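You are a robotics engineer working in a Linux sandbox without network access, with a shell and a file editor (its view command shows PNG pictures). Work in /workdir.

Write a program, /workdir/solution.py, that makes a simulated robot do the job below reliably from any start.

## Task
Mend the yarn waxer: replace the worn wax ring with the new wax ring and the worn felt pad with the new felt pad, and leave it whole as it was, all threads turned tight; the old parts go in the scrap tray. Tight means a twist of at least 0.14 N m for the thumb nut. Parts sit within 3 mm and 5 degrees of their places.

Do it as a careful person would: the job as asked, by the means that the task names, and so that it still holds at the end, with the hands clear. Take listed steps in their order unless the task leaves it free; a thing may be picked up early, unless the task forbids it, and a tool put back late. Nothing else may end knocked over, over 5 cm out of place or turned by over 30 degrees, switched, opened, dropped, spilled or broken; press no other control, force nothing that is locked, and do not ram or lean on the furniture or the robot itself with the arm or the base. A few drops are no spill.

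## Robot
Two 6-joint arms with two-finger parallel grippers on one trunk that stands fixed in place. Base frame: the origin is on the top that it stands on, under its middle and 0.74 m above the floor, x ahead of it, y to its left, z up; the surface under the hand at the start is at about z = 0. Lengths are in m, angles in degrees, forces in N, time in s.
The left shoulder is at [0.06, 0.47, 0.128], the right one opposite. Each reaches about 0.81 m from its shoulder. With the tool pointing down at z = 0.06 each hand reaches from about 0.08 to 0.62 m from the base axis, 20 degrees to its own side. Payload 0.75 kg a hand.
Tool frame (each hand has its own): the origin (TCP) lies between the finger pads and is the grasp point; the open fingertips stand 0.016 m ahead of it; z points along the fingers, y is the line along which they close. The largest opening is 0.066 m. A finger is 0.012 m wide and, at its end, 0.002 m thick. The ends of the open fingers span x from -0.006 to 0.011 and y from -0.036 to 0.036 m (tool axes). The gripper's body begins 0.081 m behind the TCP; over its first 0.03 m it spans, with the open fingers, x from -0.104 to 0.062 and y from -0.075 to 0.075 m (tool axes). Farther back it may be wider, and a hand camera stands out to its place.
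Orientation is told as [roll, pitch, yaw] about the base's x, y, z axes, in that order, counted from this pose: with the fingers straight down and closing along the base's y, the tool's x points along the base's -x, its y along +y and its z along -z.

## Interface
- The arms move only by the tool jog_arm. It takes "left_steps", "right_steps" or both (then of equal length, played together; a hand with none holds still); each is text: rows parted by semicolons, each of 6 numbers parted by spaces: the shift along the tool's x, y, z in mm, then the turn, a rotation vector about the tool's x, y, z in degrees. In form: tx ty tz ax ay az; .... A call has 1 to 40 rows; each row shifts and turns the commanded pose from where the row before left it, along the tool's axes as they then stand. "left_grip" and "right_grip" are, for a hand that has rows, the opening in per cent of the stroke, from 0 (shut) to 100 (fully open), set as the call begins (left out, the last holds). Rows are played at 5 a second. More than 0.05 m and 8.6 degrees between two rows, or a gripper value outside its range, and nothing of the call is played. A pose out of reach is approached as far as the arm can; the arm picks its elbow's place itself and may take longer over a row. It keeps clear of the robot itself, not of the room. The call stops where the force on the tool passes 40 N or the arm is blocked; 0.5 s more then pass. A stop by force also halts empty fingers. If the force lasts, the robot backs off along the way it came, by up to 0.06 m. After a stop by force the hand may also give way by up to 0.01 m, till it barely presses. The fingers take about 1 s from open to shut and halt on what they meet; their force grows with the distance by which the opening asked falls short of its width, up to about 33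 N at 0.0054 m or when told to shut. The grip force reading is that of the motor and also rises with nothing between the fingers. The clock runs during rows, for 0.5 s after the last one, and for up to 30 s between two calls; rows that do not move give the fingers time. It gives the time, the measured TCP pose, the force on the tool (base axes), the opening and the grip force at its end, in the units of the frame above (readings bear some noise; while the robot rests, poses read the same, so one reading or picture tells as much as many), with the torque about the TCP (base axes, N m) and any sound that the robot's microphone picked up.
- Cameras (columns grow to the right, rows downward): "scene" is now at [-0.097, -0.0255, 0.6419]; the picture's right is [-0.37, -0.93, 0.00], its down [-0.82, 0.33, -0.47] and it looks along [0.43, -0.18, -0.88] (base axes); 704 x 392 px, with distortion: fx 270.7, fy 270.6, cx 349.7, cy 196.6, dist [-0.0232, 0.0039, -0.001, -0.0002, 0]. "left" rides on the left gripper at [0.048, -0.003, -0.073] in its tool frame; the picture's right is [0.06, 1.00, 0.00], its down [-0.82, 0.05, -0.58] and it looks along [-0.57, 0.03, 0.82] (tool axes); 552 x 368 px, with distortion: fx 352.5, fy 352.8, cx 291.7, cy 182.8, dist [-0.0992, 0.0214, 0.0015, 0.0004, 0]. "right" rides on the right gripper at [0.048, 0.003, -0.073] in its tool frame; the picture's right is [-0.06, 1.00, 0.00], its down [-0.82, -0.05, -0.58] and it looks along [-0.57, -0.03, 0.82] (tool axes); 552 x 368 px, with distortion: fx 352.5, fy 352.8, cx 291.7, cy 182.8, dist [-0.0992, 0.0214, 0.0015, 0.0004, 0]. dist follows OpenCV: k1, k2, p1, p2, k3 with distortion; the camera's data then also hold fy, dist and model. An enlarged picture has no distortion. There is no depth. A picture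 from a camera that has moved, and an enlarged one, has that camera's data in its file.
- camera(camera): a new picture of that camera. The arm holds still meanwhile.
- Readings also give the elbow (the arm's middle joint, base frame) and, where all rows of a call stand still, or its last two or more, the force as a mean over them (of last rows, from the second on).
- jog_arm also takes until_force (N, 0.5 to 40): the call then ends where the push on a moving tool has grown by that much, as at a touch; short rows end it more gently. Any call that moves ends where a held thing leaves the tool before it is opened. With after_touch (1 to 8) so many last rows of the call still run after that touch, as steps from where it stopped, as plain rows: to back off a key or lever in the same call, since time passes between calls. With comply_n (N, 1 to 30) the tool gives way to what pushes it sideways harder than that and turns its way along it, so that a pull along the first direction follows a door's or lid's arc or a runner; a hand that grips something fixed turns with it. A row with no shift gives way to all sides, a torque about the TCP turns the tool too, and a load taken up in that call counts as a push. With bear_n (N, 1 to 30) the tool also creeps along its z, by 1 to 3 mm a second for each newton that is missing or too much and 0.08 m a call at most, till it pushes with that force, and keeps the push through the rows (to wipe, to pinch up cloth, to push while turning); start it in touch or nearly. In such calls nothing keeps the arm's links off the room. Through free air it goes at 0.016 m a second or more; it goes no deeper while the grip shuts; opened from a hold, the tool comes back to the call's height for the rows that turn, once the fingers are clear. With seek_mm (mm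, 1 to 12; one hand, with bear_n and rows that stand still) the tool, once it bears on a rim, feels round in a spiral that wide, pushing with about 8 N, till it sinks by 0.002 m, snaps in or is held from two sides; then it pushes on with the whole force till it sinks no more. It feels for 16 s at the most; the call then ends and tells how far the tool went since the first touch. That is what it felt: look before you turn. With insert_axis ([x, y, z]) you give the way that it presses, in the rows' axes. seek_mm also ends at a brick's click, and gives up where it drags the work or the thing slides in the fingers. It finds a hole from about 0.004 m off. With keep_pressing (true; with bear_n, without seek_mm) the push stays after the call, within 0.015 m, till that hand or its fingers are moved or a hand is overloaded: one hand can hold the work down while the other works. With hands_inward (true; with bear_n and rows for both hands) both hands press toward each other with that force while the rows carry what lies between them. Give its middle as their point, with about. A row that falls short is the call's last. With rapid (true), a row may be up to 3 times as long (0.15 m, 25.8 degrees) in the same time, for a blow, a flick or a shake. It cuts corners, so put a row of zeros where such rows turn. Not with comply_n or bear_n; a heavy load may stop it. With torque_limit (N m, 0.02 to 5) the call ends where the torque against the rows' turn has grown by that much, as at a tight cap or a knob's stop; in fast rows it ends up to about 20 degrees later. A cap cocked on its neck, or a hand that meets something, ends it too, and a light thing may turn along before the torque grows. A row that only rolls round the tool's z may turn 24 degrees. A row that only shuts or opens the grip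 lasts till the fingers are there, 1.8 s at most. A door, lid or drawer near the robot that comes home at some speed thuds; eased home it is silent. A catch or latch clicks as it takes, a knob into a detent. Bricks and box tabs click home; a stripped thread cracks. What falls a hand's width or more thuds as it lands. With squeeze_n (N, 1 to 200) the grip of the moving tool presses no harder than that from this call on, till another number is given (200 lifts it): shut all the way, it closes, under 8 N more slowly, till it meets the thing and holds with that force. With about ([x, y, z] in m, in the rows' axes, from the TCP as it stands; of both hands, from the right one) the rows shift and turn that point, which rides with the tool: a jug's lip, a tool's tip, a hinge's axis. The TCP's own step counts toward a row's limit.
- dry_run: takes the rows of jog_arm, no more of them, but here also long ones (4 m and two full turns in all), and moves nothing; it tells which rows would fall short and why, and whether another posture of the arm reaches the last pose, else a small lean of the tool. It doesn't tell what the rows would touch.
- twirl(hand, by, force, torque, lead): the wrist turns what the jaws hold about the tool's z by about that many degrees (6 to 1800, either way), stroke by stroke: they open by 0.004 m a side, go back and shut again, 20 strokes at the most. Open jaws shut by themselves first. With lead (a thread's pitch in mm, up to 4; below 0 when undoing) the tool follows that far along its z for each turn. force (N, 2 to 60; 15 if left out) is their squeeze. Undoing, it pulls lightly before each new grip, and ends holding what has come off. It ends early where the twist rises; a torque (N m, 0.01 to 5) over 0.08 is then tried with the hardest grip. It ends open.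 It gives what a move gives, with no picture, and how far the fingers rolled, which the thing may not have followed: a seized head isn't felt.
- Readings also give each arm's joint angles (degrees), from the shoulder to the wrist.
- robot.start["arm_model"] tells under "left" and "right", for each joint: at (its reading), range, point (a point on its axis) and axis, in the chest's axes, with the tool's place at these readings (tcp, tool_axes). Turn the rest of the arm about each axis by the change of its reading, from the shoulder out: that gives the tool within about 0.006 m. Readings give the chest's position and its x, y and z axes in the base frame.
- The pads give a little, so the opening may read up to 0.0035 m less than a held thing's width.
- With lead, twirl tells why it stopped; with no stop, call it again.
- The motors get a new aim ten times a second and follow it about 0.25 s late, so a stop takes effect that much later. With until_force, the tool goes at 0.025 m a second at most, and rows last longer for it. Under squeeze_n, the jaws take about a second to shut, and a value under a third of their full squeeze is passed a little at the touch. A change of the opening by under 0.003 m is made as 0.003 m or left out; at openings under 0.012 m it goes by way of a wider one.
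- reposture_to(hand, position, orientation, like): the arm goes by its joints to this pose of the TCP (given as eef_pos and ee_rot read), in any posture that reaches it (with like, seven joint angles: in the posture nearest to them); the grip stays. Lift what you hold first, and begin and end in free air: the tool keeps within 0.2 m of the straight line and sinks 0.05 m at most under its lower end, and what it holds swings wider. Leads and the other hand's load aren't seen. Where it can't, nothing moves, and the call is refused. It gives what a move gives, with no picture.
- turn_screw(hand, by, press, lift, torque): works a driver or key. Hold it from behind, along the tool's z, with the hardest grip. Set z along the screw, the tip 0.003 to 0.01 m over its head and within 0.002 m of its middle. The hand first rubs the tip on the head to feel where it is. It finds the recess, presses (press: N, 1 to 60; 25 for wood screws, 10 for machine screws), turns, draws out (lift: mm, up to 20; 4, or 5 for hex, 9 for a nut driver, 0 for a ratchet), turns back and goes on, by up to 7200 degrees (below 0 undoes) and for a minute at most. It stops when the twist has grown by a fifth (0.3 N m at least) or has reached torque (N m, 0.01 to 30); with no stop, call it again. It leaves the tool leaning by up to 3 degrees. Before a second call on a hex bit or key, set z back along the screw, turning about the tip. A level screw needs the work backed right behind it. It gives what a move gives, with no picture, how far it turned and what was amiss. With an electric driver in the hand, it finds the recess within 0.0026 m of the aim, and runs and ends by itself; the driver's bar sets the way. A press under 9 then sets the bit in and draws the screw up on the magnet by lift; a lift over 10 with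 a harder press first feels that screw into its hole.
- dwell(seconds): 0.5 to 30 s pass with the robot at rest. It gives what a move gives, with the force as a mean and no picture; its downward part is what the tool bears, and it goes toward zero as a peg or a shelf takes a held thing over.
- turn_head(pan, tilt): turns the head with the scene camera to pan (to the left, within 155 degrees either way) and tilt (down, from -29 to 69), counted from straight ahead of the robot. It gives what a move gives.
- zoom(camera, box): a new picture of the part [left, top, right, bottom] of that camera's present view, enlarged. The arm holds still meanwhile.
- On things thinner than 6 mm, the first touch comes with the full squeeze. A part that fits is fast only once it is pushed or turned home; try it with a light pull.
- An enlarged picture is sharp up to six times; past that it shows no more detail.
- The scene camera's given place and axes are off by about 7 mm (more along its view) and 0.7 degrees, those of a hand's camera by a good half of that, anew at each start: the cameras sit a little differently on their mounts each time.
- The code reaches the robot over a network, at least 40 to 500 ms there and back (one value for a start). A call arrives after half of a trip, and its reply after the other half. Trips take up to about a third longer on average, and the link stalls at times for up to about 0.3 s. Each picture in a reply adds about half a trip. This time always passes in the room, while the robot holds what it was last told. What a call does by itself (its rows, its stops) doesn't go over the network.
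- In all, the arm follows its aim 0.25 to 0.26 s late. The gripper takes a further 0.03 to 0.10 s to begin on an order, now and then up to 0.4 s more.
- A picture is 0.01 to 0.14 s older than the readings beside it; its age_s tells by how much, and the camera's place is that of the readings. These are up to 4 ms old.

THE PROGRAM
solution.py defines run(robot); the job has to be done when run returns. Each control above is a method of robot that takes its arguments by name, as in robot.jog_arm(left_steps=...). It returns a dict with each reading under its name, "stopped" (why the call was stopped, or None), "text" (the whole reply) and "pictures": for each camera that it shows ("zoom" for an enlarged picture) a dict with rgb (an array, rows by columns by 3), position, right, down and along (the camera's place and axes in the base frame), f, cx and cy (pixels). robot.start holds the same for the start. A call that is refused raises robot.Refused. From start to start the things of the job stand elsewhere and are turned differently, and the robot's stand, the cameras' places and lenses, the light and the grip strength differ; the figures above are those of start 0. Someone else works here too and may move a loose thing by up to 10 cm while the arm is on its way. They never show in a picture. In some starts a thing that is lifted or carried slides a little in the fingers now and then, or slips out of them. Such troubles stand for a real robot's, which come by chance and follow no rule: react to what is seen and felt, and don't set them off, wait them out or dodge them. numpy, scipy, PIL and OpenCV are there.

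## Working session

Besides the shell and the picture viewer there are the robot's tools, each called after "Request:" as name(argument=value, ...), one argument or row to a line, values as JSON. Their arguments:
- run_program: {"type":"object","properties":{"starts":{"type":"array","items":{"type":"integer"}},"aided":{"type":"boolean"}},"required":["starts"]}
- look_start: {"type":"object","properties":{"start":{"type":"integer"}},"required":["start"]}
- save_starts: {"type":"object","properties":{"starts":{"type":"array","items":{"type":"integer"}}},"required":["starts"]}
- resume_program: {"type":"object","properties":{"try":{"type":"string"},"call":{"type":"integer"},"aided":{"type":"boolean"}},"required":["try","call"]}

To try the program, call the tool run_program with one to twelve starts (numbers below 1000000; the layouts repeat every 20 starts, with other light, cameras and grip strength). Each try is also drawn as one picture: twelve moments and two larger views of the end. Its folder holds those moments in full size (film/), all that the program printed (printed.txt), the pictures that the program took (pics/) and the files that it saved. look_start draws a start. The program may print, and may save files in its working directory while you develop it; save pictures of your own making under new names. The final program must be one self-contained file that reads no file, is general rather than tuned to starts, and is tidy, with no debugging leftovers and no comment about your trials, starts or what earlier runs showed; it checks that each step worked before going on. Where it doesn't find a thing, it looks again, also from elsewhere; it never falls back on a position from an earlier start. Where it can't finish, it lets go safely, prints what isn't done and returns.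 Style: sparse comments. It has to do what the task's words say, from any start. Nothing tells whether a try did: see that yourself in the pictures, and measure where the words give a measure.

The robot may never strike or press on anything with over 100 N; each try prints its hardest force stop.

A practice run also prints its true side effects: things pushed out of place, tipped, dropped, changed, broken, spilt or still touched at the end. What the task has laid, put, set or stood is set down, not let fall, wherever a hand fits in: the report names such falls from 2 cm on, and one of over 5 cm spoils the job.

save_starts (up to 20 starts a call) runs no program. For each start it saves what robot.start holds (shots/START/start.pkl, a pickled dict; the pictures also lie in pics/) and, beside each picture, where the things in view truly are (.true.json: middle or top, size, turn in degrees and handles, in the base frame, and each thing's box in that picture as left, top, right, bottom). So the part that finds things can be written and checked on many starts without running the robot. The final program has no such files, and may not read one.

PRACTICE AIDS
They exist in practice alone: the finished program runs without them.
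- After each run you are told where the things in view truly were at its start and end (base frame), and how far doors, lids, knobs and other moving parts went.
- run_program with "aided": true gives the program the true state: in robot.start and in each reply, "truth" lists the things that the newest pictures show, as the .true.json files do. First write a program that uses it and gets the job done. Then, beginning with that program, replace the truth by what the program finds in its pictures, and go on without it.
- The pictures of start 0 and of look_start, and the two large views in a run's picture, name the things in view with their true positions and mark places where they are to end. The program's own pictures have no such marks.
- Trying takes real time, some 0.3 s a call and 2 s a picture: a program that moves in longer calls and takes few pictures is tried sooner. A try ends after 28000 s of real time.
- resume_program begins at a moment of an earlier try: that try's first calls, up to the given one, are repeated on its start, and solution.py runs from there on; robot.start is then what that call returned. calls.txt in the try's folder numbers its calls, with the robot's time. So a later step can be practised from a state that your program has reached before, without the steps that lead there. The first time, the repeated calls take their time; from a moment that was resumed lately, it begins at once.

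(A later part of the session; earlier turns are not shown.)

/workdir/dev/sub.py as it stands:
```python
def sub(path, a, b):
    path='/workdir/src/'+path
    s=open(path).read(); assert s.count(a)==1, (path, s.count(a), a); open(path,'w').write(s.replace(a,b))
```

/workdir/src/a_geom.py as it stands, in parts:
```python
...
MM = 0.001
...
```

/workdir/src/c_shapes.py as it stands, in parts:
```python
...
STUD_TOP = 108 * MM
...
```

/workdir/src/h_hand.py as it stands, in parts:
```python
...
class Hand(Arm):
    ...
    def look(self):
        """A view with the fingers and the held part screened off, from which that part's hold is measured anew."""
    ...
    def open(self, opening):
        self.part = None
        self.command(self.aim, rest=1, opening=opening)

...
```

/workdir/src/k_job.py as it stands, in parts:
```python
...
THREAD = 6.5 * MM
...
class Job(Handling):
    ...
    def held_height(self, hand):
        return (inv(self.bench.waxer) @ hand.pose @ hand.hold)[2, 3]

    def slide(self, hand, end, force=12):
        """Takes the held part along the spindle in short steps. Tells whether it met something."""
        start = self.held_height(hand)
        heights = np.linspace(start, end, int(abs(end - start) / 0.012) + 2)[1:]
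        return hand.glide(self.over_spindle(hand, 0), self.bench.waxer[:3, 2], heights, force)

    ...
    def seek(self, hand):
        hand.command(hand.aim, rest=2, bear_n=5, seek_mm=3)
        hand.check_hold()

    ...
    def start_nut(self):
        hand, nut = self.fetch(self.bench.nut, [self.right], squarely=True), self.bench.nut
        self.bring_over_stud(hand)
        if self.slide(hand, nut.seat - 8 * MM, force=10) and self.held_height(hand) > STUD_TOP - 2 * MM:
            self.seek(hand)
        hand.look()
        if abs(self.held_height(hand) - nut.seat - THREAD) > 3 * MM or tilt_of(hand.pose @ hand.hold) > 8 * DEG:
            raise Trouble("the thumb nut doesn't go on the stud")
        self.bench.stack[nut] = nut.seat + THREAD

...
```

```bash
cd /workdir && cat src/c_shapes.py src/g_parts.py src/i_bench.py; cat build.sh; cat dev/tail.py
```

```text
def circle(radius, z, count=60):
    angle = np.arange(count) * 2 * np.pi / count
    return np.c_[radius * np.cos(angle), radius * np.sin(angle), np.full(count, z)]


def puck(radius, bottom, top, bevel):
    rings = [(radius - bevel, bottom), (radius, bottom + bevel), (radius, top - bevel), (radius - bevel, top)]
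    return np.vstack([circle(r, z) for r, z in rings])


def slab(half_length, half_width, bottom, top, rounding):
    arc = np.radians([0, 30, 60, 90])
    a, e = (grid.ravel() for grid in np.meshgrid(arc, arc))
    corner = rounding * np.c_[np.cos(e) * np.cos(a), np.cos(e) * np.sin(a), np.sin(e)]
    corner += np.array([half_length, half_width, (top - bottom) / 2]) - rounding
    return np.vstack([corner * signs for signs in product((1, -1), repeat=3)]) + (top + bottom) / 2 * UP


def grid(half_length, half_width, z, step=0.01):
    axes = [np.linspace(-half, half, int(2 * half / step) + 2) for half in (half_length, half_width)]
    x, y = np.meshgrid(*axes)
    return np.c_[x.ravel(), y.ravel(), np.full(x.size, z)]


TIPS = 16.1 * MM
TIP_MIDDLE = 3.4 * MM
FINGER = np.array([[13.5, 12.7, -8.9], [8.5, 1.9, 16.1], [8.5, -0.1, 16.1], [-1.3, -0.1, 16.1], [-15.7, 3.9, -23.9],
                   [18.5, 23.5, -33.9], [-22.9, 5.9, -43.9], [20, 70, -40], [-20, 70, -40]]) * MM


def fingers(opening):
    return [(FINGER + [0, opening / 2, 0]) * [1, side, 1] for side in (1, -1)]


PLATE_HALF = np.array([0.11, 0.05])
PLATE_TOP = 17.3 * MM
PLATE = slab(*PLATE_HALF, 5.2 * MM, PLATE_TOP, 4 * MM)
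STUD_TOP = 108 * MM
SPINDLE = puck(4.5 * MM, PLATE_TOP, STUD_TOP, 0)
TRAY_HALF, TRAY_FLOOR, TRAY_RIM = np.array([0.075, 0.06]), 4 * MM, 22 * MM
BOARD_HALF, BOARD_TOP = np.array([0.1, 0.11]), 12 * MM
class Part:
    """A round part of the waxer. Its pose is that of the middle of its underside; sizes are given in mm.

    tint bounds its colour. A faint part has a side that hardly shows against the tray.
    """
    HOLE = 4.3 * MM
    ROUGHNESS = 0.0
    LEANS = [lean * DEG * heading(way * DEG) for lean, step in ((20, 30), (40, 30), (65, 30), (90, 12))
             for way in range(0, 360, step)]

    def __init__(self, name, diameter, height, seat, tint, bevel=1, squeeze=16, faint=False):
        self.name, self.tint, self.faint = name, np.float32(tint), faint
        self.squeeze, self.soft = squeeze, squeeze < 5
        self.radius, self.height, self.seat, self.bevel = np.array([diameter / 2, height, seat, bevel]) * MM
        self.solid = self.body = puck(self.radius, 0, self.height, self.bevel)
        self.gap = min(4 * MM, 0.28 * self.height)

    def middle(self, T):
        return apply(T, self.height / 2 * UP)

    def resting(self, spot, lean=np.zeros(3)):
        """The pose in which the part, leaning so, has its middle over spot and its lowest point at spot's height."""
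        T = pose(turn(lean), np.zeros(3))
        return shifted(T, spot - self.middle(T) * [1, 1, 0] - apply(T, self.solid)[:, 2].min() * UP)

    def lines(self, view, T):
        """Points and directions along the silhouette, and along the rims of the face that the camera sees."""
        z = self.height * (apply(inv(T), view.pose[:3, 3])[2] > self.height / 2)
        rims = circle(self.radius - self.bevel, z), circle(self.HOLE, z), circle(self.HOLE, self.height - z)
        body, face, hole, far_hole = (view.outline(apply(T, shape)) for shape in (self.body, *rims))
        return [view.along(body, 60), view.within(face, 30, body), view.within(hole, 20, body),
                view.within(far_hole, 24, hole)]

    def contours(self, view):
        return lambda T, reach: [(ANY_COLOUR, *line) for line in self.lines(view, T)]

    @lru_cache(maxsize=4)
    def likeness(self, view):
        """How well each pixel has the part's colour, from -1 to 1."""
        low, high = self.tint
        beyond = np.max(np.maximum(low - view.tint, view.tint - high) * [1, 1, 0.4], axis=2)
        return np.float32(ramp(beyond, 0.03, -0.03)) * view.clear

    def scores(self, view, T, shifts):
        """How well edges and colour agree with the part at T, for each of these shifts in the picture."""
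        uv, normals = view.across(*map(np.vstack, zip(*self.lines(view, T))))
        xx, xy, yy = np.moveaxis(sample(view.edges, uv + shifts), -1, 0)
        edges = xx * normals[:, 0] ** 2 + 2 * xy * normals.prod(1) + yy * normals[:, 1] ** 2
        inner = 0.75 * uv[:48:2] + 0.25 * view.pixels(self.middle(T))
        shown = np.maximum(sample(view.clear, uv + shifts).sum(1), 0.8 * len(uv))
        return edges.sum(1) / shown + 0.3 * sample(self.likeness(view), inner + shifts).mean(1)

    def search(self, view, T, radius):
        """Slides the part over the picture by up to radius. Gives the best score and the pose that has it."""
        depth = view.depth(self.middle(T))
        reach = radius / depth * view.focal[0]
        step = np.linspace(-reach, reach, 2 * int(np.clip(reach / 1.5, 1, 22)) + 1)
        shifts = np.stack(np.meshgrid(step, step), -1).reshape(-1, 1, 2)
        scores = self.scores(view, T, shifts)
        return scores.max(), shifted(T, view.pose[:3, :2] @ (shifts[scores.argmax(), 0] / view.focal) * depth)

    def fit(self, view, T, guess, shift, height, lean):
        """Fits the part, which is expected at T within these deviations along its own axes. Gives score and pose."""
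        axes = np.kron(np.eye(2), T[:3, :3])
        spread = axes @ variances(shift, shift, height, lean, lean, 1e-3) @ axes.T
        reaches = np.maximum([6, 4, 3, 2, 2], self.ROUGHNESS * view.focal[0] / view.depth(self.middle(guess)))
        fit = Fit(view, T, spread, self.contours(view), reaches, twist_to(T, guess))
        return fit.share * self.scores(view, fit.pose, np.zeros((1, 1, 2)))[0], fit.pose

    def find(self, view, poses, radius, *deviations):
        """The score and pose of the best fit within radius of any of these poses."""
        found = sorted((self.search(view, T, radius) + (T,) for T in poses), key=first, reverse=True)
        return max((self.fit(view, T, guess, *deviations) for _, guess, T in found[:3 + len(poses) // 6]), key=first)


class Nut(Part):
    """A fluted knob with a chamfered top, on a short neck."""
    ROUGHNESS = 1 * MM
    LEANS = Part.LEANS + [np.pi * heading(0)]

    def __init__(self, *sizes, **options):
        super().__init__(*sizes, **options)
        self.face, self.neck = circle(self.radius - self.bevel, self.height), puck(8 * MM, 0, 4.5 * MM, 0)
        self.body = np.vstack([circle(self.radius, 4.5 * MM), circle(self.radius, 17 * MM), self.face])
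        self.solid, self.gap = np.vstack([self.body, self.neck]), 2 * MM

    def lines(self, view, T):
        height = apply(inv(T), view.pose[:3, 3])[2]
        shapes = self.body, self.neck, self.face, circle(self.radius, 4.5 * MM), circle(8 * MM, 0), circle(3.3 * MM, 0)
        body, neck, face, underside, end, hole = (view.outline(apply(T, shape)) for shape in shapes)
        rims = [(face, 40)] if height > self.height else [(underside, 30), (end, 20), (hole, 12)] if height < 0 else []
        lines = [view.without(body, 60, neck), view.without(neck, 30, body)]
        return lines + [view.within(rim, count, body) for rim, count in rims]


def waxer_contours(view, stack):
    """The plate's outline, and those of the porcelain discs and the nut where they stand out from what is behind.

    The plate's near sides mirror the table, so they are left out.
    """
    mixes = {"plate": GREEN, "disc": WHITE, "nut": BLACK}
    alike = {"plate": (), "disc": ("disc",), "nut": ("weight", "pad", "ring")}
    bodies = [("plate", PLATE)] + [(part.name.split()[-1], part.body + height * UP) for part, height in stack.items()]
    posts = [puck(0.012, PLATE_TOP, 0.065, 0) + [side * 0.085, 0, 0] for side in (1, -1)] + [SPINDLE]

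    def at(T, reach):
        outlines = [view.outline(apply(T, solid)) for _, solid in bodies]
        corners, found = [view.flat(outline) for outline in outlines], []
        for i, (kind, _) in enumerate(bodies):
            if kind in mixes:
                points, directions = view.along(outlines[i], 200 if kind == "plate" else 60)
                hiding = corners[i + 1:] + [corners[k] for k in range(i) if bodies[k][0] in alike[kind]]
                hiding += [view.flat(view.outline(apply(T, post))) for post in posts if kind == "plate"]
                shown = apply(inv(T), points)[:, 2] > 11 * MM
                for other in hiding:
                    shown &= ~view.covered(points, other, reach + 2)
                found.append((mixes[kind], points[shown], directions[shown]))
        return found
    return at


def rough_twist(view, T, spread, stack):
    """The twist from T, within about spread, that best puts the plate on green and the parts and the table off it."""
    solids = [SPINDLE] + [part.body + height * UP for part, height in stack.items()]
    level = grid(*(PLATE_HALF + 0.016), PLATE_TOP, 0.008)
    for solid in solids:
        level = level[~view.covered(apply(T, level), view.flat(view.outline(apply(T, solid))), 0)]
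    rims = np.vstack([circle(0.85 * part.radius, height + part.height, 30) for part, height in stack.items()])
    signs = np.r_[np.where((abs(level[:, :2]) < PLATE_HALF).all(1), 1, -1), -np.ones(len(rims))]
    points = np.vstack([level, rims]) @ T[:3, :3].T
    green = cv2.GaussianBlur(np.float32(greenness(view)), (0, 0), 2) * view.clear
    random, mean, spread = np.random.default_rng(0), np.zeros(6), 2 * spread
    for count in (1200, 400, 300, 300, 300):
        twists = random.multivariate_normal(mean, 1.5 * spread, count)
        placed = points @ turn(twists[:, 3:]).transpose(0, 2, 1) + twists[:, None, :3] + T[:3, 3]
        best = twists[np.argsort(sample(green, view.pixels(placed)) @ signs)[-25:]]
        mean, spread = best.mean(0), np.cov(best.T)
    return mean
class Bench:
    """What lies where on the table, as the cameras tell it.

    stack holds the heights of the parts on the spindle, loose the poses of those that lie about.
    """
    AREA = grid(0.26, 0.52, 0) + [0.3, -0.05, 0]

    def __init__(self, robot):
        self.robot, self.calibration = robot, Calibration()
        self.hands = [Hand(robot, side, self.calibration.errors[side]) for side in ("right", "left")]
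        self.right, self.left = self.hands
        white = [[-0.32, -0.5, -0.45], [-0.08, -0.2, 1.2]]
        self.lower_disc = Part("lower disc", 48, 9, 35, white)
        self.old_ring = Part("worn wax ring", 38, 16, 44, [[-0.05, -0.05, -1.1], [0.16, 0.28, -0.2]])
        self.disc = Part("porcelain disc", 48, 9, 60, white)
        self.old_pad = Part("worn felt pad", 31.7, 9, 69, [[-0.3, -0.5, -1.7], [0, -0.15, -0.45]], 0.4, 3.5, faint=True)
        self.weight = Part("brass weight", 34, 16, 78, [[-0.05, 0.6, -2], [0.45, 2.2, 1]], squeeze=200)
        self.nut = Nut("thumb nut", 30, 19, 96, [[-0.35, -0.6, -3.5], [0.03, -0.12, -0.8]], bevel=2.1, squeeze=200)
        self.ring = Part("new wax ring", 38, 16, 44, [[-0.35, 0.22, -0.7], [0.1, 1, 1.2]])
        self.pad = Part("new felt pad", 31.7, 9, 69, [[0.4, -0.7, -2.6], [1.8, -0.1, -0.2]], bevel=0.4, squeeze=1.8)
        built = (self.lower_disc, self.old_ring, self.disc, self.old_pad, self.weight, self.nut)
        self.stack, self.loose = {part: part.seat for part in built}, {}
        self.head = self.overview = self.close_up = None
        self.waxer = self.tray = self.board = self.wood = self.tall = None

    def aim_head(self, pan, tilt):
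        self.robot.turn_head(pan=pan, tilt=tilt)
        self.head = View(self.robot.camera(camera="scene")["pictures"]["scene"])
        self.head.told = self.head.pose

    def from_head(self, view):
        return nudged(view.told, self.calibration.errors["scene"])

    def zoom(self, points):
        """An enlarged view of these points from the head."""
        self.head.pose = self.from_head(self.head)
        uv = self.head.pixels(points)
        low = np.clip(uv.min(0), 0, self.head.size - 30)
        high = np.clip(uv.max(0), low + 30, self.head.size)
        view = View(self.robot.zoom(camera="scene", box=[int(v) for v in (*low, *high)])["pictures"]["zoom"])
        view.told = view.pose
        view.pose = self.from_head(view)
        for solid in self.right.solids() + self.left.solids():
            view.screen(solid)
        return view

    def sight(self, view, camera):
        T = self.calibration.sight(view, camera, self.stack)
        if T is not None:
            self.waxer = T
            view.screen(apply(T, SPINDLE))
        return T is not None

    def sight_waxer(self, hand, view):
        """Measures the waxer in a hand's view. Tells whether it is about where it was."""
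        self.calibration.loosen_waxer(0.7 * MM, 0.4 * DEG)
        return self.sight(view, hand.camera)

    def survey(self):
        """Finds the waxer, the board, the tray, the bare wood and whatever stands tall. Tells whether it could."""
        view = self.overview = self.zoom(self.AREA)
        T, score = find_rectangle(from_above(view, greenness(view), PLATE_TOP), PLATE_HALF)
        if score < 0.45:
            return False
        self.calibration.place_waxer(T)
        self.close_up = self.zoom(apply(T, slab(0.13, 0.07, 0, 0.06, 0.01)))
        if not self.sight(self.close_up, lambda: self.from_head(self.close_up)):
            return False
        view.pose = self.from_head(view)
        known = cells_in(self.waxer, PLATE_HALF + 5 * MM)
        self.board, _ = find_rectangle(np.where(known, -1, from_above(view, greyness(view), BOARD_TOP)), BOARD_HALF)
        known |= cells_in(self.board, BOARD_HALF + 5 * MM)
        self.tray, score = find_rectangle(np.where(known, -1, from_above(view, greyness(view), TRAY_RIM)), TRAY_HALF)
        known |= cells_in(self.tray, TRAY_HALF + 15 * MM)
        wood = from_above(view, woodness(view), 0)
        self.wood = wood > 0
        self.tall = rising_outward((wood < 0) & ~known)
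        self.right.room = self.left.room = self.room()
        return score > 0.35

    def sight_tray(self, view):
        """Measures the tray in a hand's view. Tells whether it is about where it was."""
        evidence = from_above(view, greyness(view), TRAY_RIM) * ~cells_in(self.waxer, PLATE_HALF + 0.02)
        yaws = [np.arctan2(self.tray[1, 0], self.tray[0, 0])]
        near, far = (find_rectangle(evidence, TRAY_HALF, cells_near(self.tray[:3, 3], r), yaws) for r in (0.006, 0.03))
        T, score = far if far[1] > near[1] + 0.05 else near
        found = score > 0.7 * max(0.3, (evidence != 0)[cells_in(T, TRAY_HALF + 0.014)].mean())
        if found:
            self.tray = T
        return found

    def on_spindle(self, height, yaw=0.0):
        return upright(apply(self.waxer, height * UP), yaw)

    def in_tray(self, part):
        if part not in self.loose:
            return False
        place = apply(inv(self.tray), part.middle(self.loose[part]))
        return (abs(place[:2]) < TRAY_HALF - 0.6 * part.radius).all() and tilt_of(self.loose[part]) < 12 * DEG

    def floor(self, part=None):
        """The heights of the surfaces on which a part can lie."""
        heights = np.zeros(CELLS.shape[:2], np.float32)
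        heights[cells_in(self.board, BOARD_HALF)] = BOARD_TOP
        heights[cells_in(self.tray, TRAY_HALF)] = TRAY_FLOOR
        heights[cells_in(self.waxer, PLATE_HALF)] = PLATE_TOP
        if part is self.old_pad and self.disc in self.loose:
            heights[cells_near(self.loose[self.disc][:3, 3], self.disc.radius)] += self.disc.height
        return heights

    def heights(self, but=None, spindle=True):
        heights = np.maximum(self.floor(), self.tall)
        rim = cells_in(self.tray, TRAY_HALF + 3 * MM) & ~cells_in(self.tray, TRAY_HALF - 8 * MM)
        things = [(rim, TRAY_RIM), (cells_near(np.zeros(2), 0.06), 0.06), (cells_near(np.zeros(2), 0.03), 1)]
        things += [(cells_near(hand.chain.shoulder, 0.085), 0.14) for hand in self.hands]
        things += [(cells_near(apply(self.waxer, [x, 0, 0]), 0.015), 0.072) for x in (-0.085, 0.085)]
        things += [(cells_near(self.waxer[:3, 3], 0.025), 0.122)] * spindle
        things += [(cells_near(part.middle(T), part.radius), apply(T, part.solid)[:, 2].max() + 3 * MM)
                   for part, T in self.loose.items() if part is not but]
        for cells, height in things:
            heights[cells] = np.maximum(heights[cells], height)
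        return heights

    def room(self, but=None, spindle=True):
        return Room(self.heights(but, spindle))

    def forget(self, part):
        self.stack.pop(part, None)
        self.loose.pop(part, None)

    def find_on_spindle(self, view, part):
        """Tells whether the part is on the spindle, and notes how high."""
        poses = [self.on_spindle(height) for height in np.arange(part.seat, STUD_TOP - 2 * MM, 3 * MM)]
        score, T = part.find(view, poses, 1 * MM, 0.6 * MM, 3 * MM, 1.5 * DEG)
        if score > SEEN:
            self.forget(part)
            self.stack[part] = apply(inv(self.waxer), T[:3, 3])[2]
        return score > SEEN

    def identify(self, view, part, point, radius):
        """The score and pose of the part, looked for within radius of point, lying flat or otherwise."""
        floor, spot = self.floor(part), point * [1, 1, 0]
        levels = np.unique(floor[cells_near(point, radius + 0.01)])
        flat = [part.resting(spot + (level + rise) * UP) for level in levels for rise in (0, -5 * MM, 5 * MM)]
        flat = part.find(view, flat, radius, radius, 4 * MM, 1 * DEG)
        leaning = [part.resting(spot + floor[cell_of(point)] / 2 * UP, lean) for lean in part.LEANS]
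        leaning = part.find(view, leaning, radius, radius, radius, 8 * DEG)
        score, T = leaning if leaning[0] > flat[0] + 0.08 and tilt_of(leaning[1]) > 7 * DEG else flat
        lowest = apply(T, part.solid)[:, 2].min()
        afloat = max(0, levels[0] - lowest - 9 * MM, lowest - levels[-1] - 9 * MM)
        return score - 50 * afloat, T

    def vacant(self, part, point):
        """Tells whether the part could lie at point: clear of the robot's feet, what stands tall and other parts."""
        taken = [(np.zeros(3), 0.065)] + [(hand.chain.shoulder, 0.125) for hand in self.hands]
        taken += [(other.middle(T), 0.02) for other, T in self.loose.items()
                  if other is not part and (part, other) != (self.old_pad, self.disc)]
        return self.tall[cell_of(point)] < 0.06 and all(norm((point - p)[:2]) > radius for p, radius in taken)

    def likely_places(self, view, part):
        """Where, of all that the view shows of the table, things look most like the part."""
        floor, found, places = self.floor(part), [], []
        for point in CELLS[24::24, ::24].reshape(-1, 2):
            T = upright([*point, floor[cell_of(point)]])
            if view.shows(T[:3, 3], -20) and self.tall[cell_of(point)] < 0.15:
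                found.append(part.search(view, T, 0.035))
        for _, T in sorted(found, key=first, reverse=True):
            sight = part.middle(T) - view.pose[:3, 3]
            point = part.middle(T) + sight * (floor[cell_of(T[:3, 3])] - T[2, 3]) / sight[2]
            if self.vacant(part, point) and all(norm((point - p)[:2]) > 0.02 for p in places):
                places.append(point)
        return places[:5]
#!/bin/bash
cd /workdir
python3 - "$@" <<'P'
import glob,sys
s="\n\n".join(open(f).read().strip("\n")+"\n" for f in sorted(glob.glob("src/*.py")))
if "final" not in sys.argv:
    for f in sys.argv[1:]: s+="\n\n"+open(f).read()
    s+=open("dev/tail.py").read()
open("solution.py","w").write(s);compile(s,"s","exec");print(len(s.splitlines()),"lines")
P


# ---- development logging, not part of the solution ----
import pickle as _pickle, traceback as _tb, time as _time, sys as _sys
np.set_printoptions(precision=1, suppress=True, linewidth=200)
_LOG, _CMDS = [], []
_OUT = open("log.txt", "w")
def _say(*a): print(*a, file=_OUT, flush=True)
class _Spy:
    def __init__(s, robot): s.r, s.start, s.Refused, s.n, s.truth = robot, robot.start, robot.Refused, 0, {}; s.keep(robot.start); s.last = robot.start
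    def keep(s, reply):
        for t in reply.get("truth") or []:
            if "centre" in t: s.truth[t["name"] + (" L" if t["name"] == "porcelain disc" and abs(t["centre"][2] - .039) < .002 else "")] = t
    def __getattr__(s, name):
        def call(**k):
            s.n += 1
            if s.n > _MAXN: raise RuntimeError("too many calls")
            reply = getattr(s.r, name)(**k); s.keep(reply); s.last = reply
            if name == "jog_arm":
                side = "right" if "right_steps" in k else "left"
                rows = np.array([r.split() for r in k[side + "_steps"].split(";")], float)
                _say("   #%d %s" % (s.n, side[0]), rows.sum(0), {a: round(b, 2) for a, b in k.items() if "steps" not in a} or "", "p", np.array(reply[side + "_eef_pos"]) * 1e3,
                     "F", np.array(reply[side + "_ft_force"]), "tz %.2f w %.1f/%.1f" % (reply[side + "_wrist_torque"][2], reply[side + "_gripper_width"] * 1e3, reply[side + "_gripper_force"]),
                     ("STOP " + reply["stopped"].split("):")[-1].split(";")[0][:60]) if reply["stopped"] else "", "".join(" SOUND " + l for l in reply["text"].split("\n") if "sound" in l.lower() or "heard" in l.lower()))
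            if name in ("camera", "zoom"): s.pic = list(reply["pictures"].values())[0]; s.picn = s.n; _say("   #%d" % s.n, name, k)
            return reply
        return call
_MAXN = globals().get("_MAXN", 1300)
def _wrap(cls, name, after=None):
    f = getattr(cls, name)
    def g(self, *a, **k):
        if not after: _say(name, *[getattr(x, "name", getattr(x, "side", "")) for x in a], *["%s %.2f" % i for i in k.items() if isinstance(i[1], float)], "(after #%d)" % _SPY.n)
        r = f(self, *a, **k)
        if after: after(self, r, *a, **k)
        return r
    setattr(cls, name, g)
_vinit = View.__init__
def _vinit2(self, picture):
    _vinit(self, picture); self.pic, self.n, self.truth = picture, _SPY.n, dict(_SPY.truth)
View.__init__ = _vinit2
def _entry(view, **k):
    _LOG.append(dict(n=view.n, pic=view.pic, pose=view.pose, screens=list(view.screens), truth=view.truth, **k))
def _true(view, part):
    t = view.truth.get({"new wax ring": "wax ring", "new felt pad": "felt pad"}.get(part.name, part.name))
    return np.array(t["centre"]) if t else np.full(3, np.nan)
def _find(self, r, view, poses, radius, *dev):
    how = _sys._getframe(2).f_code.co_name
    _say("  find[%d]" % view.n, how, self.name, len(poses), "score %.2f" % r[0], "at", r[1][:3, 3] * 1e3, "moved", (r[1] - poses[0])[:3, 3] * 1e3, "tilt %.0f" % np.degrees(tilt_of(r[1])), "-true", (self.middle(r[1]) - _true(view, self)) * 1e3)
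    _entry(view, kind="part", how=how, name=self.name, T=poses[0], poses=poses, radius=radius, dev=dev, fit=r[1], score=r[0], hands={h.side: (h.pose, h.width, getattr(h.part, "name", None)) for h in _JOB.hands})
def _sight(self, r, view, camera):
    t = view.truth.get("yarn waxer")
    _say("  waxer[%d]" % view.n, r, "share %.2f" % Fit(view, self.waxer, variances([.3 * MM] * 3, [.1 * DEG] * 3), waxer_contours(view, self.stack), (2, 2)).share if r else "", *((self.waxer[:3, 3] * 1e3, "tilt %.2f" % np.degrees(tilt_of(self.waxer)), "-true", (self.waxer[:2, 3] - t["centre"][:2]) * 1e3 if t else "") if r else ()))
    _entry(view, kind="waxer", ok=r, T=self.waxer if r else self.calibration.waxer, stack={p.name: h for p, h in self.stack.items()})
def _survey(self, r):
    _say("  survey", r, *((self.tray[:2, 3] * 1e3, self.board[:2, 3] * 1e3) if self.tray is not None else ()))
    _entry(self.overview, kind="survey", ok=r, T=self.waxer, tray=self.tray, board=self.board, wood=self.wood, tall=self.tall)
def _tray(self, r, view):
    t = view.truth.get("scrap tray")
    _say("  tray[%d]" % view.n, r, self.tray[:2, 3] * 1e3, "-true", (self.tray[:2, 3] - t["centre"][:2]) * 1e3 if t else "")
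    _entry(view, kind="tray", ok=r, T=self.tray, waxer=self.waxer)
def _move(self, r, goal, **k):
    _say("        miss", twist_to(goal, self.pose)[:3] * 1e3, "lag", np.degrees(self.lag)[:5].round(2).tolist(), "s", self.strain[:5])
_cmd = Arm.command
def _cmd2(self, aim, **k):
    q0, a0 = self.q, self.chain.solve(self.aim, self.q); r = _cmd(self, aim, **k)
    _CMDS.append((_SPY.n, self.side, q0, a0, self.chain.solve(aim, self.q), self.q, k, r, self.force, getattr(getattr(self, "part", None), "name", None)))
    return r
Arm.command = _cmd2
_wrap(Arm, "move", _move); _wrap(Part, "find", _find); _wrap(Bench, "sight", _sight); _wrap(Bench, "survey", _survey); _wrap(Bench, "sight_tray", _tray)
for _c in (Handling, Job):
    for _n in [n for n, f in vars(_c).items() if callable(f) and n[0] != "_" and n not in ("grasp", "best_pose", "over_spindle", "plan_grasp", "holder", "make_way_for", "held_height", "manage", "free_spots", "stroke_middle")]: _wrap(_c, _n)
_init = Job.__init__
def _init2(self, robot):
    global _JOB
    _JOB = self; _init(self, robot)
Job.__init__ = _init2
_tinit = Trouble.__init__
def _tinit2(self, *a):
    _tinit(self, *a); _say("TROUBLE", *a, "(after #%d)" % _SPY.n)
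Trouble.__init__ = _tinit2
_run = run
def run(robot):
    global _SPY
    _SPY = _Spy(robot)
    for side in ("left", "right"):
        if side not in _SPY.start["pictures"]:
            _SPY.start = dict(_SPY.start, pictures=dict(_SPY.start["pictures"], **robot.camera(camera=side)["pictures"]))
    t0 = _time.time(); c0 = _time.process_time()
    try: _run(_SPY)
    except Exception: _say(_tb.format_exc()); print(_tb.format_exc().strip().split("\n")[-1][-200:], "after", _SPY.n)
    _say("real %.0f cpu %.0f" % (_time.time() - t0, _time.process_time() - c0))
    _pickle.dump(_LOG, open("log.pkl", "wb")); _pickle.dump(_CMDS, open("cmds.pkl", "wb"))
```

```bash
cd /workdir && for d in runs/04[3-6]_start*; do awk -v d=$d '/^start_nut/{f=1} f&&/^slide/{s=1} s&&/^seek/{printf "SEEK "} s&&/find.*measure_hold thumb nut 1 /{print d, $0; f=0; s=0}' $d/log.txt | cut -c1-190; done
```

```text
runs/043_start19   find[410] measure_hold thumb nut 1 score 0.97 at [204.2 -35.7 105.1] moved [-0.1 -0.1  0.2] tilt 0 -true [ 7.1  0.3 -0.4]
runs/043_start20   find[435] measure_hold thumb nut 1 score 0.98 at [235.6 -50.4 101.8] moved [0.1 0.1 0.1] tilt 0 -true [3.7 3.5 0.3]
SEEK runs/043_start21   find[423] measure_hold thumb nut 1 score 1.08 at [158.6 -90.4 101.1] moved [-0.1 -0.3  0.2] tilt 0 -true [ 2.6  0.5 -0.4]
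SEEK runs/043_start22   find[423] measure_hold thumb nut 1 score 1.04 at [302.5 -93.2 100.9] moved [ 0.  -0.2  0.1] tilt 0 -true [ 4.5 -0.3 -0.6]
runs/043_start23   find[415] measure_hold thumb nut 1 score 1.03 at [ 220.9 -122.8  101. ] moved [-0.  -0.1  0.1] tilt 0 -true [ 1.8 -0.8 -0.5]
runs/043_start24   find[398] measure_hold thumb nut 1 score 1.06 at [245.  -43.6 100.2] moved [-0.   0.1 -0.1] tilt 0 -true [-0.9  2.3 -1.3]
runs/043_start25   find[375] measure_hold thumb nut 1 score 1.03 at [261.5   7.6 101.3] moved [-0.1 -0.1  0.1] tilt 0 -true [ 1.5  1.5 -0.2]
runs/043_start8   find[427] measure_hold thumb nut 1 score 1.01 at [235.8 -45.6 101.7] moved [-0.1 -0.1  0.2] tilt 0 -true [0.8 4.4 0.2]
SEEK runs/044_start26   find[370] measure_hold thumb nut 1 score 1.02 at [140.5 -23.  101.1] moved [-0.1 -0.1  0.1] tilt 0 -true [ 1.5 -0.  -0.4]
runs/044_start27   find[387] measure_hold thumb nut 1 score 1.02 at [ 205.8 -157.8  105.3] moved [-0.1 -0.1  0.1] tilt 1 -true [-0.1 -4.7 -1.2]
SEEK runs/044_start28   find[430] measure_hold thumb nut 1 score 1.05 at [236.7 -46.2 101.4] moved [-0.   0.   0.1] tilt 0 -true [ 1.7  3.7 -0.1]
runs/044_start29   find[449] measure_hold thumb nut 1 score 0.96 at [348.2 -90.5 101.1] moved [-0.2 -0.1  0.4] tilt 0 -true [ 3.2 -0.6 -0.4]
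runs/044_start30   find[411] measure_hold thumb nut 1 score 1.00 at [194.8 -51.7 101. ] moved [ 0.1 -0.2  0.1] tilt 0 -true [-2.2  0.3 -0.5]
runs/044_start31   find[435] measure_hold thumb nut 1 score 0.99 at [ 333.6 -121.8  100.8] moved [ 0.   0.2 -0. ] tilt 1 -true [-3.4 -0.9 -0.7]
runs/044_start32   find[429] measure_hold thumb nut 1 score 0.99 at [249.4 -22.9 100.5] moved [-0.1 -0.1  0. ] tilt 0 -true [-3.6  5.1 -1. ]
runs/044_start33   find[486] measure_hold thumb nut 1 score 0.97 at [347.7  -5.6 101.7] moved [-0.1  0.  -0.3] tilt 0 -true [-1.3  5.3 -0.8]
SEEK runs/044_start34   find[408] measure_hold thumb nut 1 score 0.99 at [176.1 -93.2 101.4] moved [-0.1 -0.3  0.3] tilt 0 -true [-0.9 -0.3 -0.1]
SEEK runs/044_start35   find[438] measure_hold thumb nut 1 score 0.98 at [ 185.5 -175.7  101.2] moved [-0.1 -0.2  0.1] tilt 0 -true [-0.5 -1.7 -0.3]
SEEK runs/044_start36   find[421] measure_hold thumb nut 1 score 1.02 at [ 159.6 -165.2  101.2] moved [-0.   0.1  0. ] tilt 0 -true [ 7.6  0.8 -0.3]
runs/044_start37   find[414] measure_hold thumb nut 1 score 1.07 at [174.5 -48.9 100.5] moved [-0.1 -0.1 -0. ] tilt 0 -true [-7.4  2.1 -2. ]
runs/045_start27   find[399] measure_hold thumb nut 1 score 1.03 at [ 205.2 -157.   102.3] moved [-0.1 -0.1  0.1] tilt 0 -true [ 0.3 -4.  -0.2]
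SEEK runs/045_start33   find[447] measure_hold thumb nut 1 score 0.94 at [346.6  -6.5 101.7] moved [ 0.  -0.3  0.4] tilt 4 -true [-2.1  5.1 -0.8]
runs/045_start38   find[445] measure_hold thumb nut 1 score 0.89 at [306.5 -80.9 102.9] moved [-0.1  0.   0.1] tilt 1 -true [-4.4 -2.9 -0.6]
runs/045_start39   find[431] measure_hold thumb nut 1 score 0.95 at [197.9 -28.4 105.3] moved [-0.2 -0.1 -0.1] tilt 1 -true [ 7.   0.7 -1.2]
SEEK runs/045_start40   find[440] measure_hold thumb nut 1 score 1.06 at [235.  -48.7 101.3] moved [-0.2 -0.2  0.1] tilt 0 -true [ 2.1  4.3 -0.2]
runs/045_start41   find[457] measure_hold thumb nut 1 score 1.05 at [157.7 -90.6 101.3] moved [-0.1 -0.2 -0.3] tilt 1 -true [ 1.7 -0.5 -1.2]
runs/045_start42   find[462] measure_hold thumb nut 1 score 0.99 at [313.2 -88.4 101.2] moved [ 0.2 -0.2  0.3] tilt 1 -true [ 7.2 -1.3 -0.3]
runs/045_start43   find[441] measure_hold thumb nut 1 score 1.01 at [ 221.2 -119.5  100.5] moved [-0.1 -0.1 -0.1] tilt 0 -true [ 2.3  1.5 -1. ]
runs/045_start44   find[429] measure_hold thumb nut 1 score 0.99 at [245.3 -44.3 100.7] moved [-0.1  0.1 -0. ] tilt 1 -true [-1.6  1.6 -0.8]
runs/045_start45   find[375] measure_hold thumb nut 1 score 0.96 at [260.8   8.7 101.5] moved [-0.1  0.1 -0. ] tilt 0 -true [0.8 2.7 0. ]
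runs/045_start49   find[423] measure_hold thumb nut 1 score 0.98 at [346.3 -90.2 102.9] moved [-0.1 -0.2  0.2] tilt 1 -true [ 2.5 -0.1 -0.6]
runs/045_start53   find[484] measure_hold thumb nut 1 score 1.03 at [346.   -6.9 102.9] moved [-0.   0.   0.1] tilt 1 -true [-2.9  5.1 -0.6]
runs/046_start113   find[474] measure_hold thumb nut 1 score 1.01 at [346.3  -6.8 105.4] moved [-0.   0.1 -0.1] tilt 1 -true [-2.8  4.  -1.1]
runs/046_start133   find[555] measure_hold thumb nut 1 score 0.97 at [350.5  -4.1 105.5] moved [-0.1  0.  -0. ] tilt 0 -true [-0.5  3.8 -0. ]
runs/046_start33   find[467] measure_hold thumb nut 1 score 1.02 at [347.5  -6.5 103.8] moved [-0.1  0.1  0. ] tilt 0 -true [-1.5  4.5 -0.7]
runs/046_start46   find[369] measure_hold thumb nut 1 score 0.98 at [142.2 -19.4 102.9] moved [-0.2 -0.3  0.4] tilt 0 -true [ 2.2  1.7 -0.6]
runs/046_start47   find[394] measure_hold thumb nut 1 score 1.00 at [ 207.1 -156.2  100.2] moved [-0.1 -0.  -0.3] tilt 0 -true [ 1.1 -3.2 -1.3]
runs/046_start55   find[502] measure_hold thumb nut 1 score 1.00 at [ 183.8 -176.6  100.6] moved [-0.3 -0.2  0.5] tilt 0 -true [-2.1 -1.7 -0.9]
runs/046_start73   find[464] measure_hold thumb nut 1 score 1.01 at [344.8  -7.2 107.3] moved [-0.1 -0.1  0.1] tilt 1 -true [-3.1  3.8 -0.2]
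SEEK runs/046_start73   find[478] measure_hold thumb nut 1 score 0.99 at [345.6  -7.3 100.8] moved [-0.1  0.   0.1] tilt 1 -true [-3.3  3.6 -0.7]
runs/046_start93   find[462] measure_hold thumb nut 1 score 1.03 at [343.  -11.1 101.1] moved [-0.   0.   0.1] tilt 0 -true [-3.9  2.9 -0.4]
```

```bash
cd /workdir && python3 - <<'P'
exec(open('/workdir/dev/sub.py').read())
sub('k_job.py', '''        if self.slide(hand, nut.seat - 8 * MM, force=10) and self.held_height(hand) > STUD_TOP - 2 * MM:
            self.seek(hand)
        hand.look()
''', '''        self.slide(hand, nut.seat - 8 * MM, force=10)
        hand.look()
        if self.held_height(hand) > nut.seat + THREAD + 2 * MM:
            self.seek(hand)
            hand.look()
''')
P
./build.sh; cat src/d_vision.py src/e_calib.py src/f_table.py
```

```text
1795 lines
WOOD = np.float32([0.3, 0.47, 4.8])

# Mixes of red, green and blue in which edges are sought. A single mix has to fall outward across the edge.
ANY_COLOUR = np.float32([[1, 0, 0.2], [-1, 1, 0.2], [0, -1, 0.2]]) / 12
GREEN = np.float32([[-1], [1], [0]]) / 12
WHITE = np.float32([[0], [0], [1]]) / 20
BLACK = np.float32([[-1], [-1], [-1]]) / 45


class View:
    """A picture with its lens, the camera's pose and the outlines of what is known to stand in front."""

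    def __init__(self, picture):
        self.rgb = cv2.GaussianBlur(picture["rgb"].astype(np.float32), (0, 0), 0.7) + 5
        self.size = np.array(self.rgb.shape[1::-1])
        self.focal = np.array([picture["f"], picture.get("fy", picture["f"])])
        self.centre = np.array([picture["cx"], picture["cy"]])
        self.lens = np.array(picture.get("dist", np.zeros(5)), float)
        axes = Rotation.from_matrix(np.transpose([picture["right"], picture["down"], picture["along"]]))
        self.pose = pose(axes.as_matrix(), picture["position"])
        self.screens = []

    @cached_property
    def tint(self):
        """Log red/green, log green/blue and log green, each counted from the table's wood."""
        tint = np.log(self.rgb) @ np.float32([[1, 0, 0], [-1, 1, 1], [0, -1, 0]])
        wood = tint[(abs(tint - WOOD) < [0.16, 0.2, 0.8]).all(-1)]
        return tint - (np.median(wood, 0) if len(wood) > 3000 else WOOD)

    @cached_property
    def clear(self):
        """Which pixels no screen hides."""
        mask = np.ones(self.rgb.shape[:2], np.float32)
        for corners in self.screens:
            cv2.fillConvexPoly(mask, np.int32(corners * self.focal + self.centre), 0)
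        return cv2.erode(mask, np.ones((7, 7)), borderValue=0)

    @cached_property
    def edges(self):
        """The colour gradient's structure tensor, scaled so that any clear edge counts as one."""
        smooth = cv2.GaussianBlur(self.rgb @ ANY_COLOUR, (0, 0), 1.2)
        dx, dy = (cv2.Sobel(smooth, -1, *order) / 8 for order in ((1, 0), (0, 1)))
        tensor = np.dstack([(dx * dx).sum(2), (dx * dy).sum(2), (dy * dy).sum(2)])
        faint = 0.25 * dimming(cv2.GaussianBlur(self.rgb.mean(2), (0, 0), 2))
        return tensor * (self.clear / (tensor[..., 0] + tensor[..., 2] + faint ** 2))[..., None]

    def depth(self, point):
        return max(0.03, (point - self.pose[:3, 3]) @ self.pose[:3, 2])

    def flat(self, points):
        local = (points - self.pose[:3, 3]) @ self.pose[:3, :3]
        return np.clip(local[..., :2] / np.maximum(local[..., 2:], 0.005), -50, 50)

    def pixels(self, points):
        x, y = np.moveaxis(np.clip(self.flat(points), -1.6, 1.6), -1, 0)
        k1, k2, p1, p2, k3 = self.lens
        r = x * x + y * y
        bent = [x * k + 2 * p1 * x * y + p2 * (r + 2 * x * x), y * k + p1 * (r + 2 * y * y) + 2 * p2 * x * y]
        return np.stack(bent, -1) * self.focal + self.centre

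    def outline(self, solid):
        """The corners of a convex solid's silhouette, in order."""
        return solid[cv2.convexHull(np.float32(1000 * self.flat(solid)), returnPoints=False).ravel()]

    def screen(self, solid):
        self.screens.append(self.flat(self.outline(solid)))

    def covered(self, points, corners, margin):
        sides = np.roll(corners, -1, 0) - corners
        inward = sides[:, ::-1] * [-1, 1] / (np.linalg.norm(sides, axis=1, keepdims=True) + 1e-12)
        return (self.flat(points) @ inward.T - (corners * inward).sum(1) > -margin / self.focal[0]).all(-1)

    def shows(self, points, margin=3):
        uv = self.pixels(points)
        shown = ((uv > margin) & (uv < self.size - 1 - margin)).all(-1)
        for screen in self.screens:
            shown &= ~self.covered(points, screen, margin)
        return shown

    def along(self, outline, count):
        """Points spread evenly over an outline as it is seen, and its direction at them."""
        sides = np.roll(outline, -1, 0) - outline
        lengths = np.linalg.norm(self.flat(outline + sides) - self.flat(outline), axis=1)
        ends = np.cumsum(lengths)
        way = (np.arange(count) + 0.5) / count * ends[-1]
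        i = np.searchsorted(ends, way)
        return outline[i] + sides[i] * (1 - (ends[i] - way) / lengths[i])[:, None], sides[i]

    def within(self, outline, count, other):
        """The same for what lies well within another outline."""
        points, directions = self.along(outline, count)
        inside = self.covered(points, self.flat(other), -np.ptp(self.pixels(other), axis=0).max() / 25)
        return points[inside], directions[inside]

    def without(self, outline, count, other):
        points, directions = self.along(outline, count)
        outside = ~self.covered(points, self.flat(other), 0)
        return points[outside], directions[outside]

    def across(self, points, directions):
        """The pixels of points on an outline, and the outward normals there."""
        uv = self.pixels(points)
        step = self.pixels(points + 1e-5 * directions / np.linalg.norm(directions, axis=-1, keepdims=True)) - uv
        return uv, step[..., ::-1] * [1, -1] / (np.linalg.norm(step, axis=-1, keepdims=True) + 1e-12)


def dimming(level):
    """How much weaker than usual the edges are at this grey level."""
    return np.clip(level / 120, 0.35, 1)


def sample(image, uv):
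    uv = np.float32(uv)
    return cv2.remap(image, uv[..., 0], uv[..., 1], cv2.INTER_LINEAR, borderMode=cv2.BORDER_REPLICATE)


def find_edges(rgb, mix, uv, normals, reach):
    """Where, along each normal, the mix changes most steeply. The last pixels are settled in linear light."""
    way = np.arange(-reach - 1.5, reach + 1.51, 0.5)
    profile = sample(rgb, uv[:, None] + way[:, None] * normals[:, None])
    level = profile.mean((1, 2), keepdims=True)
    if reach <= 3:
        profile = level * (profile / level) ** 2.2 / 2.2
    slope, way = (profile[:, :-4] - profile[:, 4:]) @ mix, way[2:-2]
    slope = np.linalg.norm(slope, axis=2) if mix is ANY_COLOUR else np.maximum(slope[..., 0], 0)
    peaks = slope[:, 1:-1] * (slope[:, 1:-1] >= np.maximum(slope[:, :-2], slope[:, 2:]))
    rows, best = np.arange(len(uv)), np.argmax(peaks * np.exp(-0.5 * (way[1:-1] / reach) ** 2), 1)
    a, b, c = (slope[rows, best + k] for k in range(3))
    offset = way[best + 1] + 0.25 * np.clip((a - c) / np.minimum(a - 2 * b + c, -1e-6), -1, 1)
    return uv + offset[:, None] * normals, peaks[rows, best] / dimming(level.ravel())


class Fit:
    """Moves a thing from pose T, within the covariance spread, till its contours lie on the picture's edges.

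    contours(T, reach) lists (mix, points, directions) for the stretches that should show. Of each stretch,
    shown counts the points in view and matches those that lie on an edge.
    """
    CONTRAST = 0.5

    def __init__(self, view, T, spread, contours, reaches, twist=np.zeros(6)):
        self.twist, self.spread, self.pose = twist.copy(), spread, T
        self.share, self.shown, self.matches = 0.0, np.zeros(1), np.zeros(1)
        prior = np.linalg.inv(spread)
        for reach in reaches:
            now = nudged(T, self.twist)
            stretch, local, normals, edges, strength = self.measure(view, now, contours(now, reach), reach)
            if len(local) < 8:
                return
            scale, usable = max(0.5, reach / 4), strength > self.CONTRAST
            for _ in range(3):
                points = apply(nudged(T, self.twist), local)
                misses = ((view.pixels(points) - edges) * normals).sum(1)
                slopes = np.transpose([((view.pixels(points + 1e-6 * axis) - edges) * normals).sum(1) - misses
                                       for axis in np.eye(3)]) / 1e-6
                J = np.c_[slopes, np.cross(points - T[:3, 3] - self.twist[:3], slopes)]
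                weights = usable / (scale ** 2 + misses ** 2) / 4
                information = J.T * weights @ J + prior
                self.twist -= np.linalg.solve(information, J.T @ (weights * misses) + prior @ self.twist)
        self.pose, self.spread = nudged(T, self.twist), np.linalg.inv(information)
        self.shown, self.matches = np.bincount(stretch), np.bincount(stretch, usable & (abs(misses) < 2.4 * scale))
        self.share = self.matches.sum() / len(misses)

    @staticmethod
    def measure(view, T, contours, reach):
        found = [(np.zeros(0, int), np.zeros((0, 3)), np.zeros((0, 2)), np.zeros((0, 2)), np.zeros(0))]
        for i, (mix, points, directions) in enumerate(contours):
            shown = view.shows(points, min(reach, 4) + 2)
            if shown.any():
                uv, normals = view.across(points[shown], directions[shown])
                edges, strength = find_edges(view.rgb, mix, uv, normals, reach)
                found.append((np.full(len(uv), i), apply(inv(T), points[shown]), normals, edges, strength))
        return [np.concatenate(column) for column in zip(*found)]


def variances(*deviations):
    return np.diag(np.hstack(deviations) ** 2)


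def find_mount(view, hand, opening):
    """The camera's true pose in the tool frame, from where the fingers show in its picture."""
    lines = []
    for side, finger in zip((1, -1), fingers(opening)):
        for a, b, count, inset in ((0, 1, 14, 0.08), (2, 3, 8, 0.2), (3, 4, 14, 0.08)):
            share = np.linspace(inset, 1 - inset, count)[:, None]
            points = apply(inv(view.pose) @ hand, finger[a] + share * (finger[b] - finger[a]))
            lines.append((points, side * np.gradient(points, axis=0)))

    def contours(T, reach):
        return [(BLACK, apply(T, points), -directions @ T[:3, :3].T) for points, directions in lines]

    spread = variances([3 * MM] * 3, [0.3 * DEG] * 3)
    spread[:3, :3] += np.outer(view.pose[:3, 2], view.pose[:3, 2]) * (7 * MM) ** 2
    fit = Fit(view, view.pose, spread, contours, (30, 25, 15, 8, 5, 3, 2))
    return inv(hand) @ view.pose @ inv(fit.pose) @ view.pose, fit.share
class Calibration:
    """A Kalman filter over the errors of both arms and of the head camera, with the waxer as its landmark."""
    ARM = np.r_[np.array([0.6, 0.8, 0.5, 2.5, 1.5, 1.7]) * DEG, [0.4 * MM] * 3, [0.3 * DEG] * 3]
    DOUBT = variances(0.25 * ARM, 0.25 * ARM, np.zeros(6), 15 * MM, 15 * MM, 5 * DEG)
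    SLACK = variances([0.4 * MM] * 3, [0.1 * DEG] * 3)

    def __init__(self):
        self.state = np.zeros(33)
        self.errors = {"right": self.state[:12], "left": self.state[12:24], "scene": self.state[24:30]}
        self.spread = variances(self.ARM, self.ARM, [8 * MM] * 3, [0.7 * DEG] * 3, np.zeros(3))

    @property
    def waxer(self):
        return upright([*self.state[30:32], 0], self.state[32])

    def place_waxer(self, T):
        self.state[30:] = *T[:2, 3], np.arctan2(T[1, 0], T[0, 0])
        self.spread[30:], self.spread[:, 30:] = 0, 0
        self.loosen_waxer(20 * MM, 4 * DEG)

    def loosen_waxer(self, shift, angle):
        self.spread[30:, 30:] += variances(shift, shift, angle)

    def expect(self, view, camera):
        """How the waxer's seen pose goes with the state, and the covariance with which it is expected."""
        view.pose, T, H = camera(), self.waxer, np.zeros((6, 33))
        for i in range(33):
            self.state[i] += 1e-5
            H[:, i] = twist_to(T, view.pose @ inv(camera()) @ self.waxer) / 1e-5
            self.state[i] -= 1e-5
        return H, H @ self.spread @ H.T + self.SLACK

    def sight(self, view, camera, stack):
        """Learns from a view of the waxer and gives its pose there. camera() is the pose under the present errors."""
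        contours, kept = waxer_contours(view, stack), self.spread
        for doubt, enough in ((0, 0.87), (1, 0.72)):
            self.spread = kept + doubt * self.DOUBT
            H, expected = self.expect(view, camera)
            fit = Fit(view, self.waxer, expected, contours, (8, 6, 4, 3, 2))
            if fit.share < 0.93:
                rough = rough_twist(view, self.waxer, expected, stack)
                other = Fit(view, self.waxer, expected, contours, (6, 6, 4, 3, 2), rough)
                fit = max(fit, other, key=lambda fit: fit.share)
            if fit.share > enough and fit.matches.sum() > 24 and fit.matches[1:].sum() >= fit.shown[1:].sum() / 2:
                break
        else:
            self.spread = kept
            return None
        for again in (False, True):
            if again:
                H, expected = self.expect(view, camera)
                fit = Fit(view, self.waxer, expected, contours, (3, 2), twist_to(self.waxer, seen))
            gain = self.spread @ H.T @ np.linalg.inv(expected)
            self.state += gain @ fit.twist
            seen = camera() @ inv(view.pose) @ fit.pose
        self.spread = self.spread - gain @ (expected - fit.spread) @ gain.T
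        view.pose = camera()
        return seen
CELL = 2.5 * MM
CELLS = np.stack(np.meshgrid(np.arange(-0.08, 0.66, CELL), np.arange(-0.62, 0.56, CELL), indexing="ij"), -1)


def cell_of(points):
    index = np.rint((np.asarray(points)[..., :2] - CELLS[0, 0]) / CELL).astype(int)
    return tuple(np.moveaxis(np.clip(index, 0, np.array(CELLS.shape[:2]) - 1), -1, 0))


def cells_in(T, half):
    return (abs((CELLS - T[:2, 3]) @ T[:2, :2]) < half).all(-1)


def cells_near(point, radius):
    return np.linalg.norm(CELLS - point[:2], axis=-1) < radius


def grown(cells, margin):
    size = 2 * int(round(margin / CELL)) + 1
    return cv2.dilate(np.float32(cells), cv2.getStructuringElement(cv2.MORPH_ELLIPSE, (size, size)))


def ramp(value, zero, one):
    return np.clip((value - zero) / (one - zero), -1, 1)


def greenness(view):
    red, yellow, _ = cv2.split(view.tint)
    return np.minimum((ramp(red, -0.2, -0.3) + ramp(0.6 * yellow - red, 0.2, 0.3)) / 2, ramp(yellow, 0.2, 0.1))


def greyness(view):
    return np.minimum(ramp(view.tint[..., 1], -0.2, -0.3), ramp(view.tint[..., 2], -1.0, -0.8))


def woodness(view):
    red, yellow, light = cv2.split(view.tint)
    return np.minimum(ramp(np.hypot(red + 0.15 * light, yellow + 0.22 * light), 0.22, 0.16), ramp(light, -1.3, -1.1))


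def from_above(view, image, z):
    """An image laid over the table's cells at height z, zero where the view doesn't show them."""
    points = np.dstack([CELLS, np.full(CELLS.shape[:2], z)])
    return sample(np.float32(image), view.pixels(points)) * view.shows(points)


def find_rectangle(evidence, half, where=True, yaws=np.arange(-180, 0, 6) * DEG):
    """The pose of the rectangle that is best filled with evidence and bare round about, and its score up to 1."""
    span = np.arange(-1, 1.001, 1 / int((norm(half) + 0.02) / CELL)) * int((norm(half) + 0.02) / CELL) * CELL
    offsets = np.stack(np.meshgrid(span, span, indexing="ij"), -1)

    def trial(yaw):
        beyond = (abs(offsets @ turn(yaw * UP)[:2, :2]) - half).max(-1)
        inside = np.clip(0.5 - beyond / CELL, 0, 1)
        around = (1 - inside) * (beyond < 0.014)
        kernel = (inside / inside.sum() - around / around.sum()) / 2
        scores = np.where(where, cv2.filter2D(np.float32(evidence), -1, kernel, borderType=cv2.BORDER_CONSTANT), -1)
        best = np.unravel_index(scores.argmax(), scores.shape)
        return scores[best], yaw, best

    _, rough, _ = max(map(trial, yaws))
    score, yaw, best = max(map(trial, rough + np.arange(-3, 4) * DEG))
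    return upright([*CELLS[best], 0], yaw), score


def rising_outward(strange):
    """Heights for large unknown things such as the leaflet, which are taken to rise steeply from their near foot."""
    strange = np.uint8(strange & (CELLS[..., 0] > 0.2))
    strange = cv2.morphologyEx(strange, cv2.MORPH_CLOSE, np.ones((7, 7), np.uint8))
    strange = cv2.morphologyEx(strange, cv2.MORPH_OPEN, np.ones((23, 23), np.uint8))
    return np.float32(3 * CELL * np.cumsum(np.cumsum(strange, axis=0) > 0, axis=0))


def hand_underside(opening):
    """Points on the fingers, the camera and the body of a hand, in its tool frame."""
    points = [grid(0.085, 0.075, TIPS - 0.095, 0.012) - [0.02, 0, 0], grid(0.022, 0.024, TIPS - 0.075) + [0.048, 0, 0]]
    for h in np.arange(0, 0.09, 0.005):
        xs = np.linspace(-1.3 * MM - 0.36 * h, 8.5 * MM + 0.2 * h, 3)
        ys = opening / 2 + np.array([0, 2 * MM + 0.45 * h])
        points.append([[x, side * y, TIPS - h] for x, y, side in product(xs, ys, (1, -1))])
    return np.vstack(points)


class Room:
    """How much room a hand has over a map of heights."""
    MARGINS = np.array([0, 2.5, 5, 10, 15, 20]) * MM

    def __init__(self, heights):
        self.maps = np.dstack([grown(heights, margin) for margin in self.MARGINS])

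    def around(self, points):
        """The count of margins that the points keep, for each set of points along the last axis but one."""
        return (self.maps[cell_of(points)] < points[..., 2:] + 4 * MM).all(-2).sum(-1)
```

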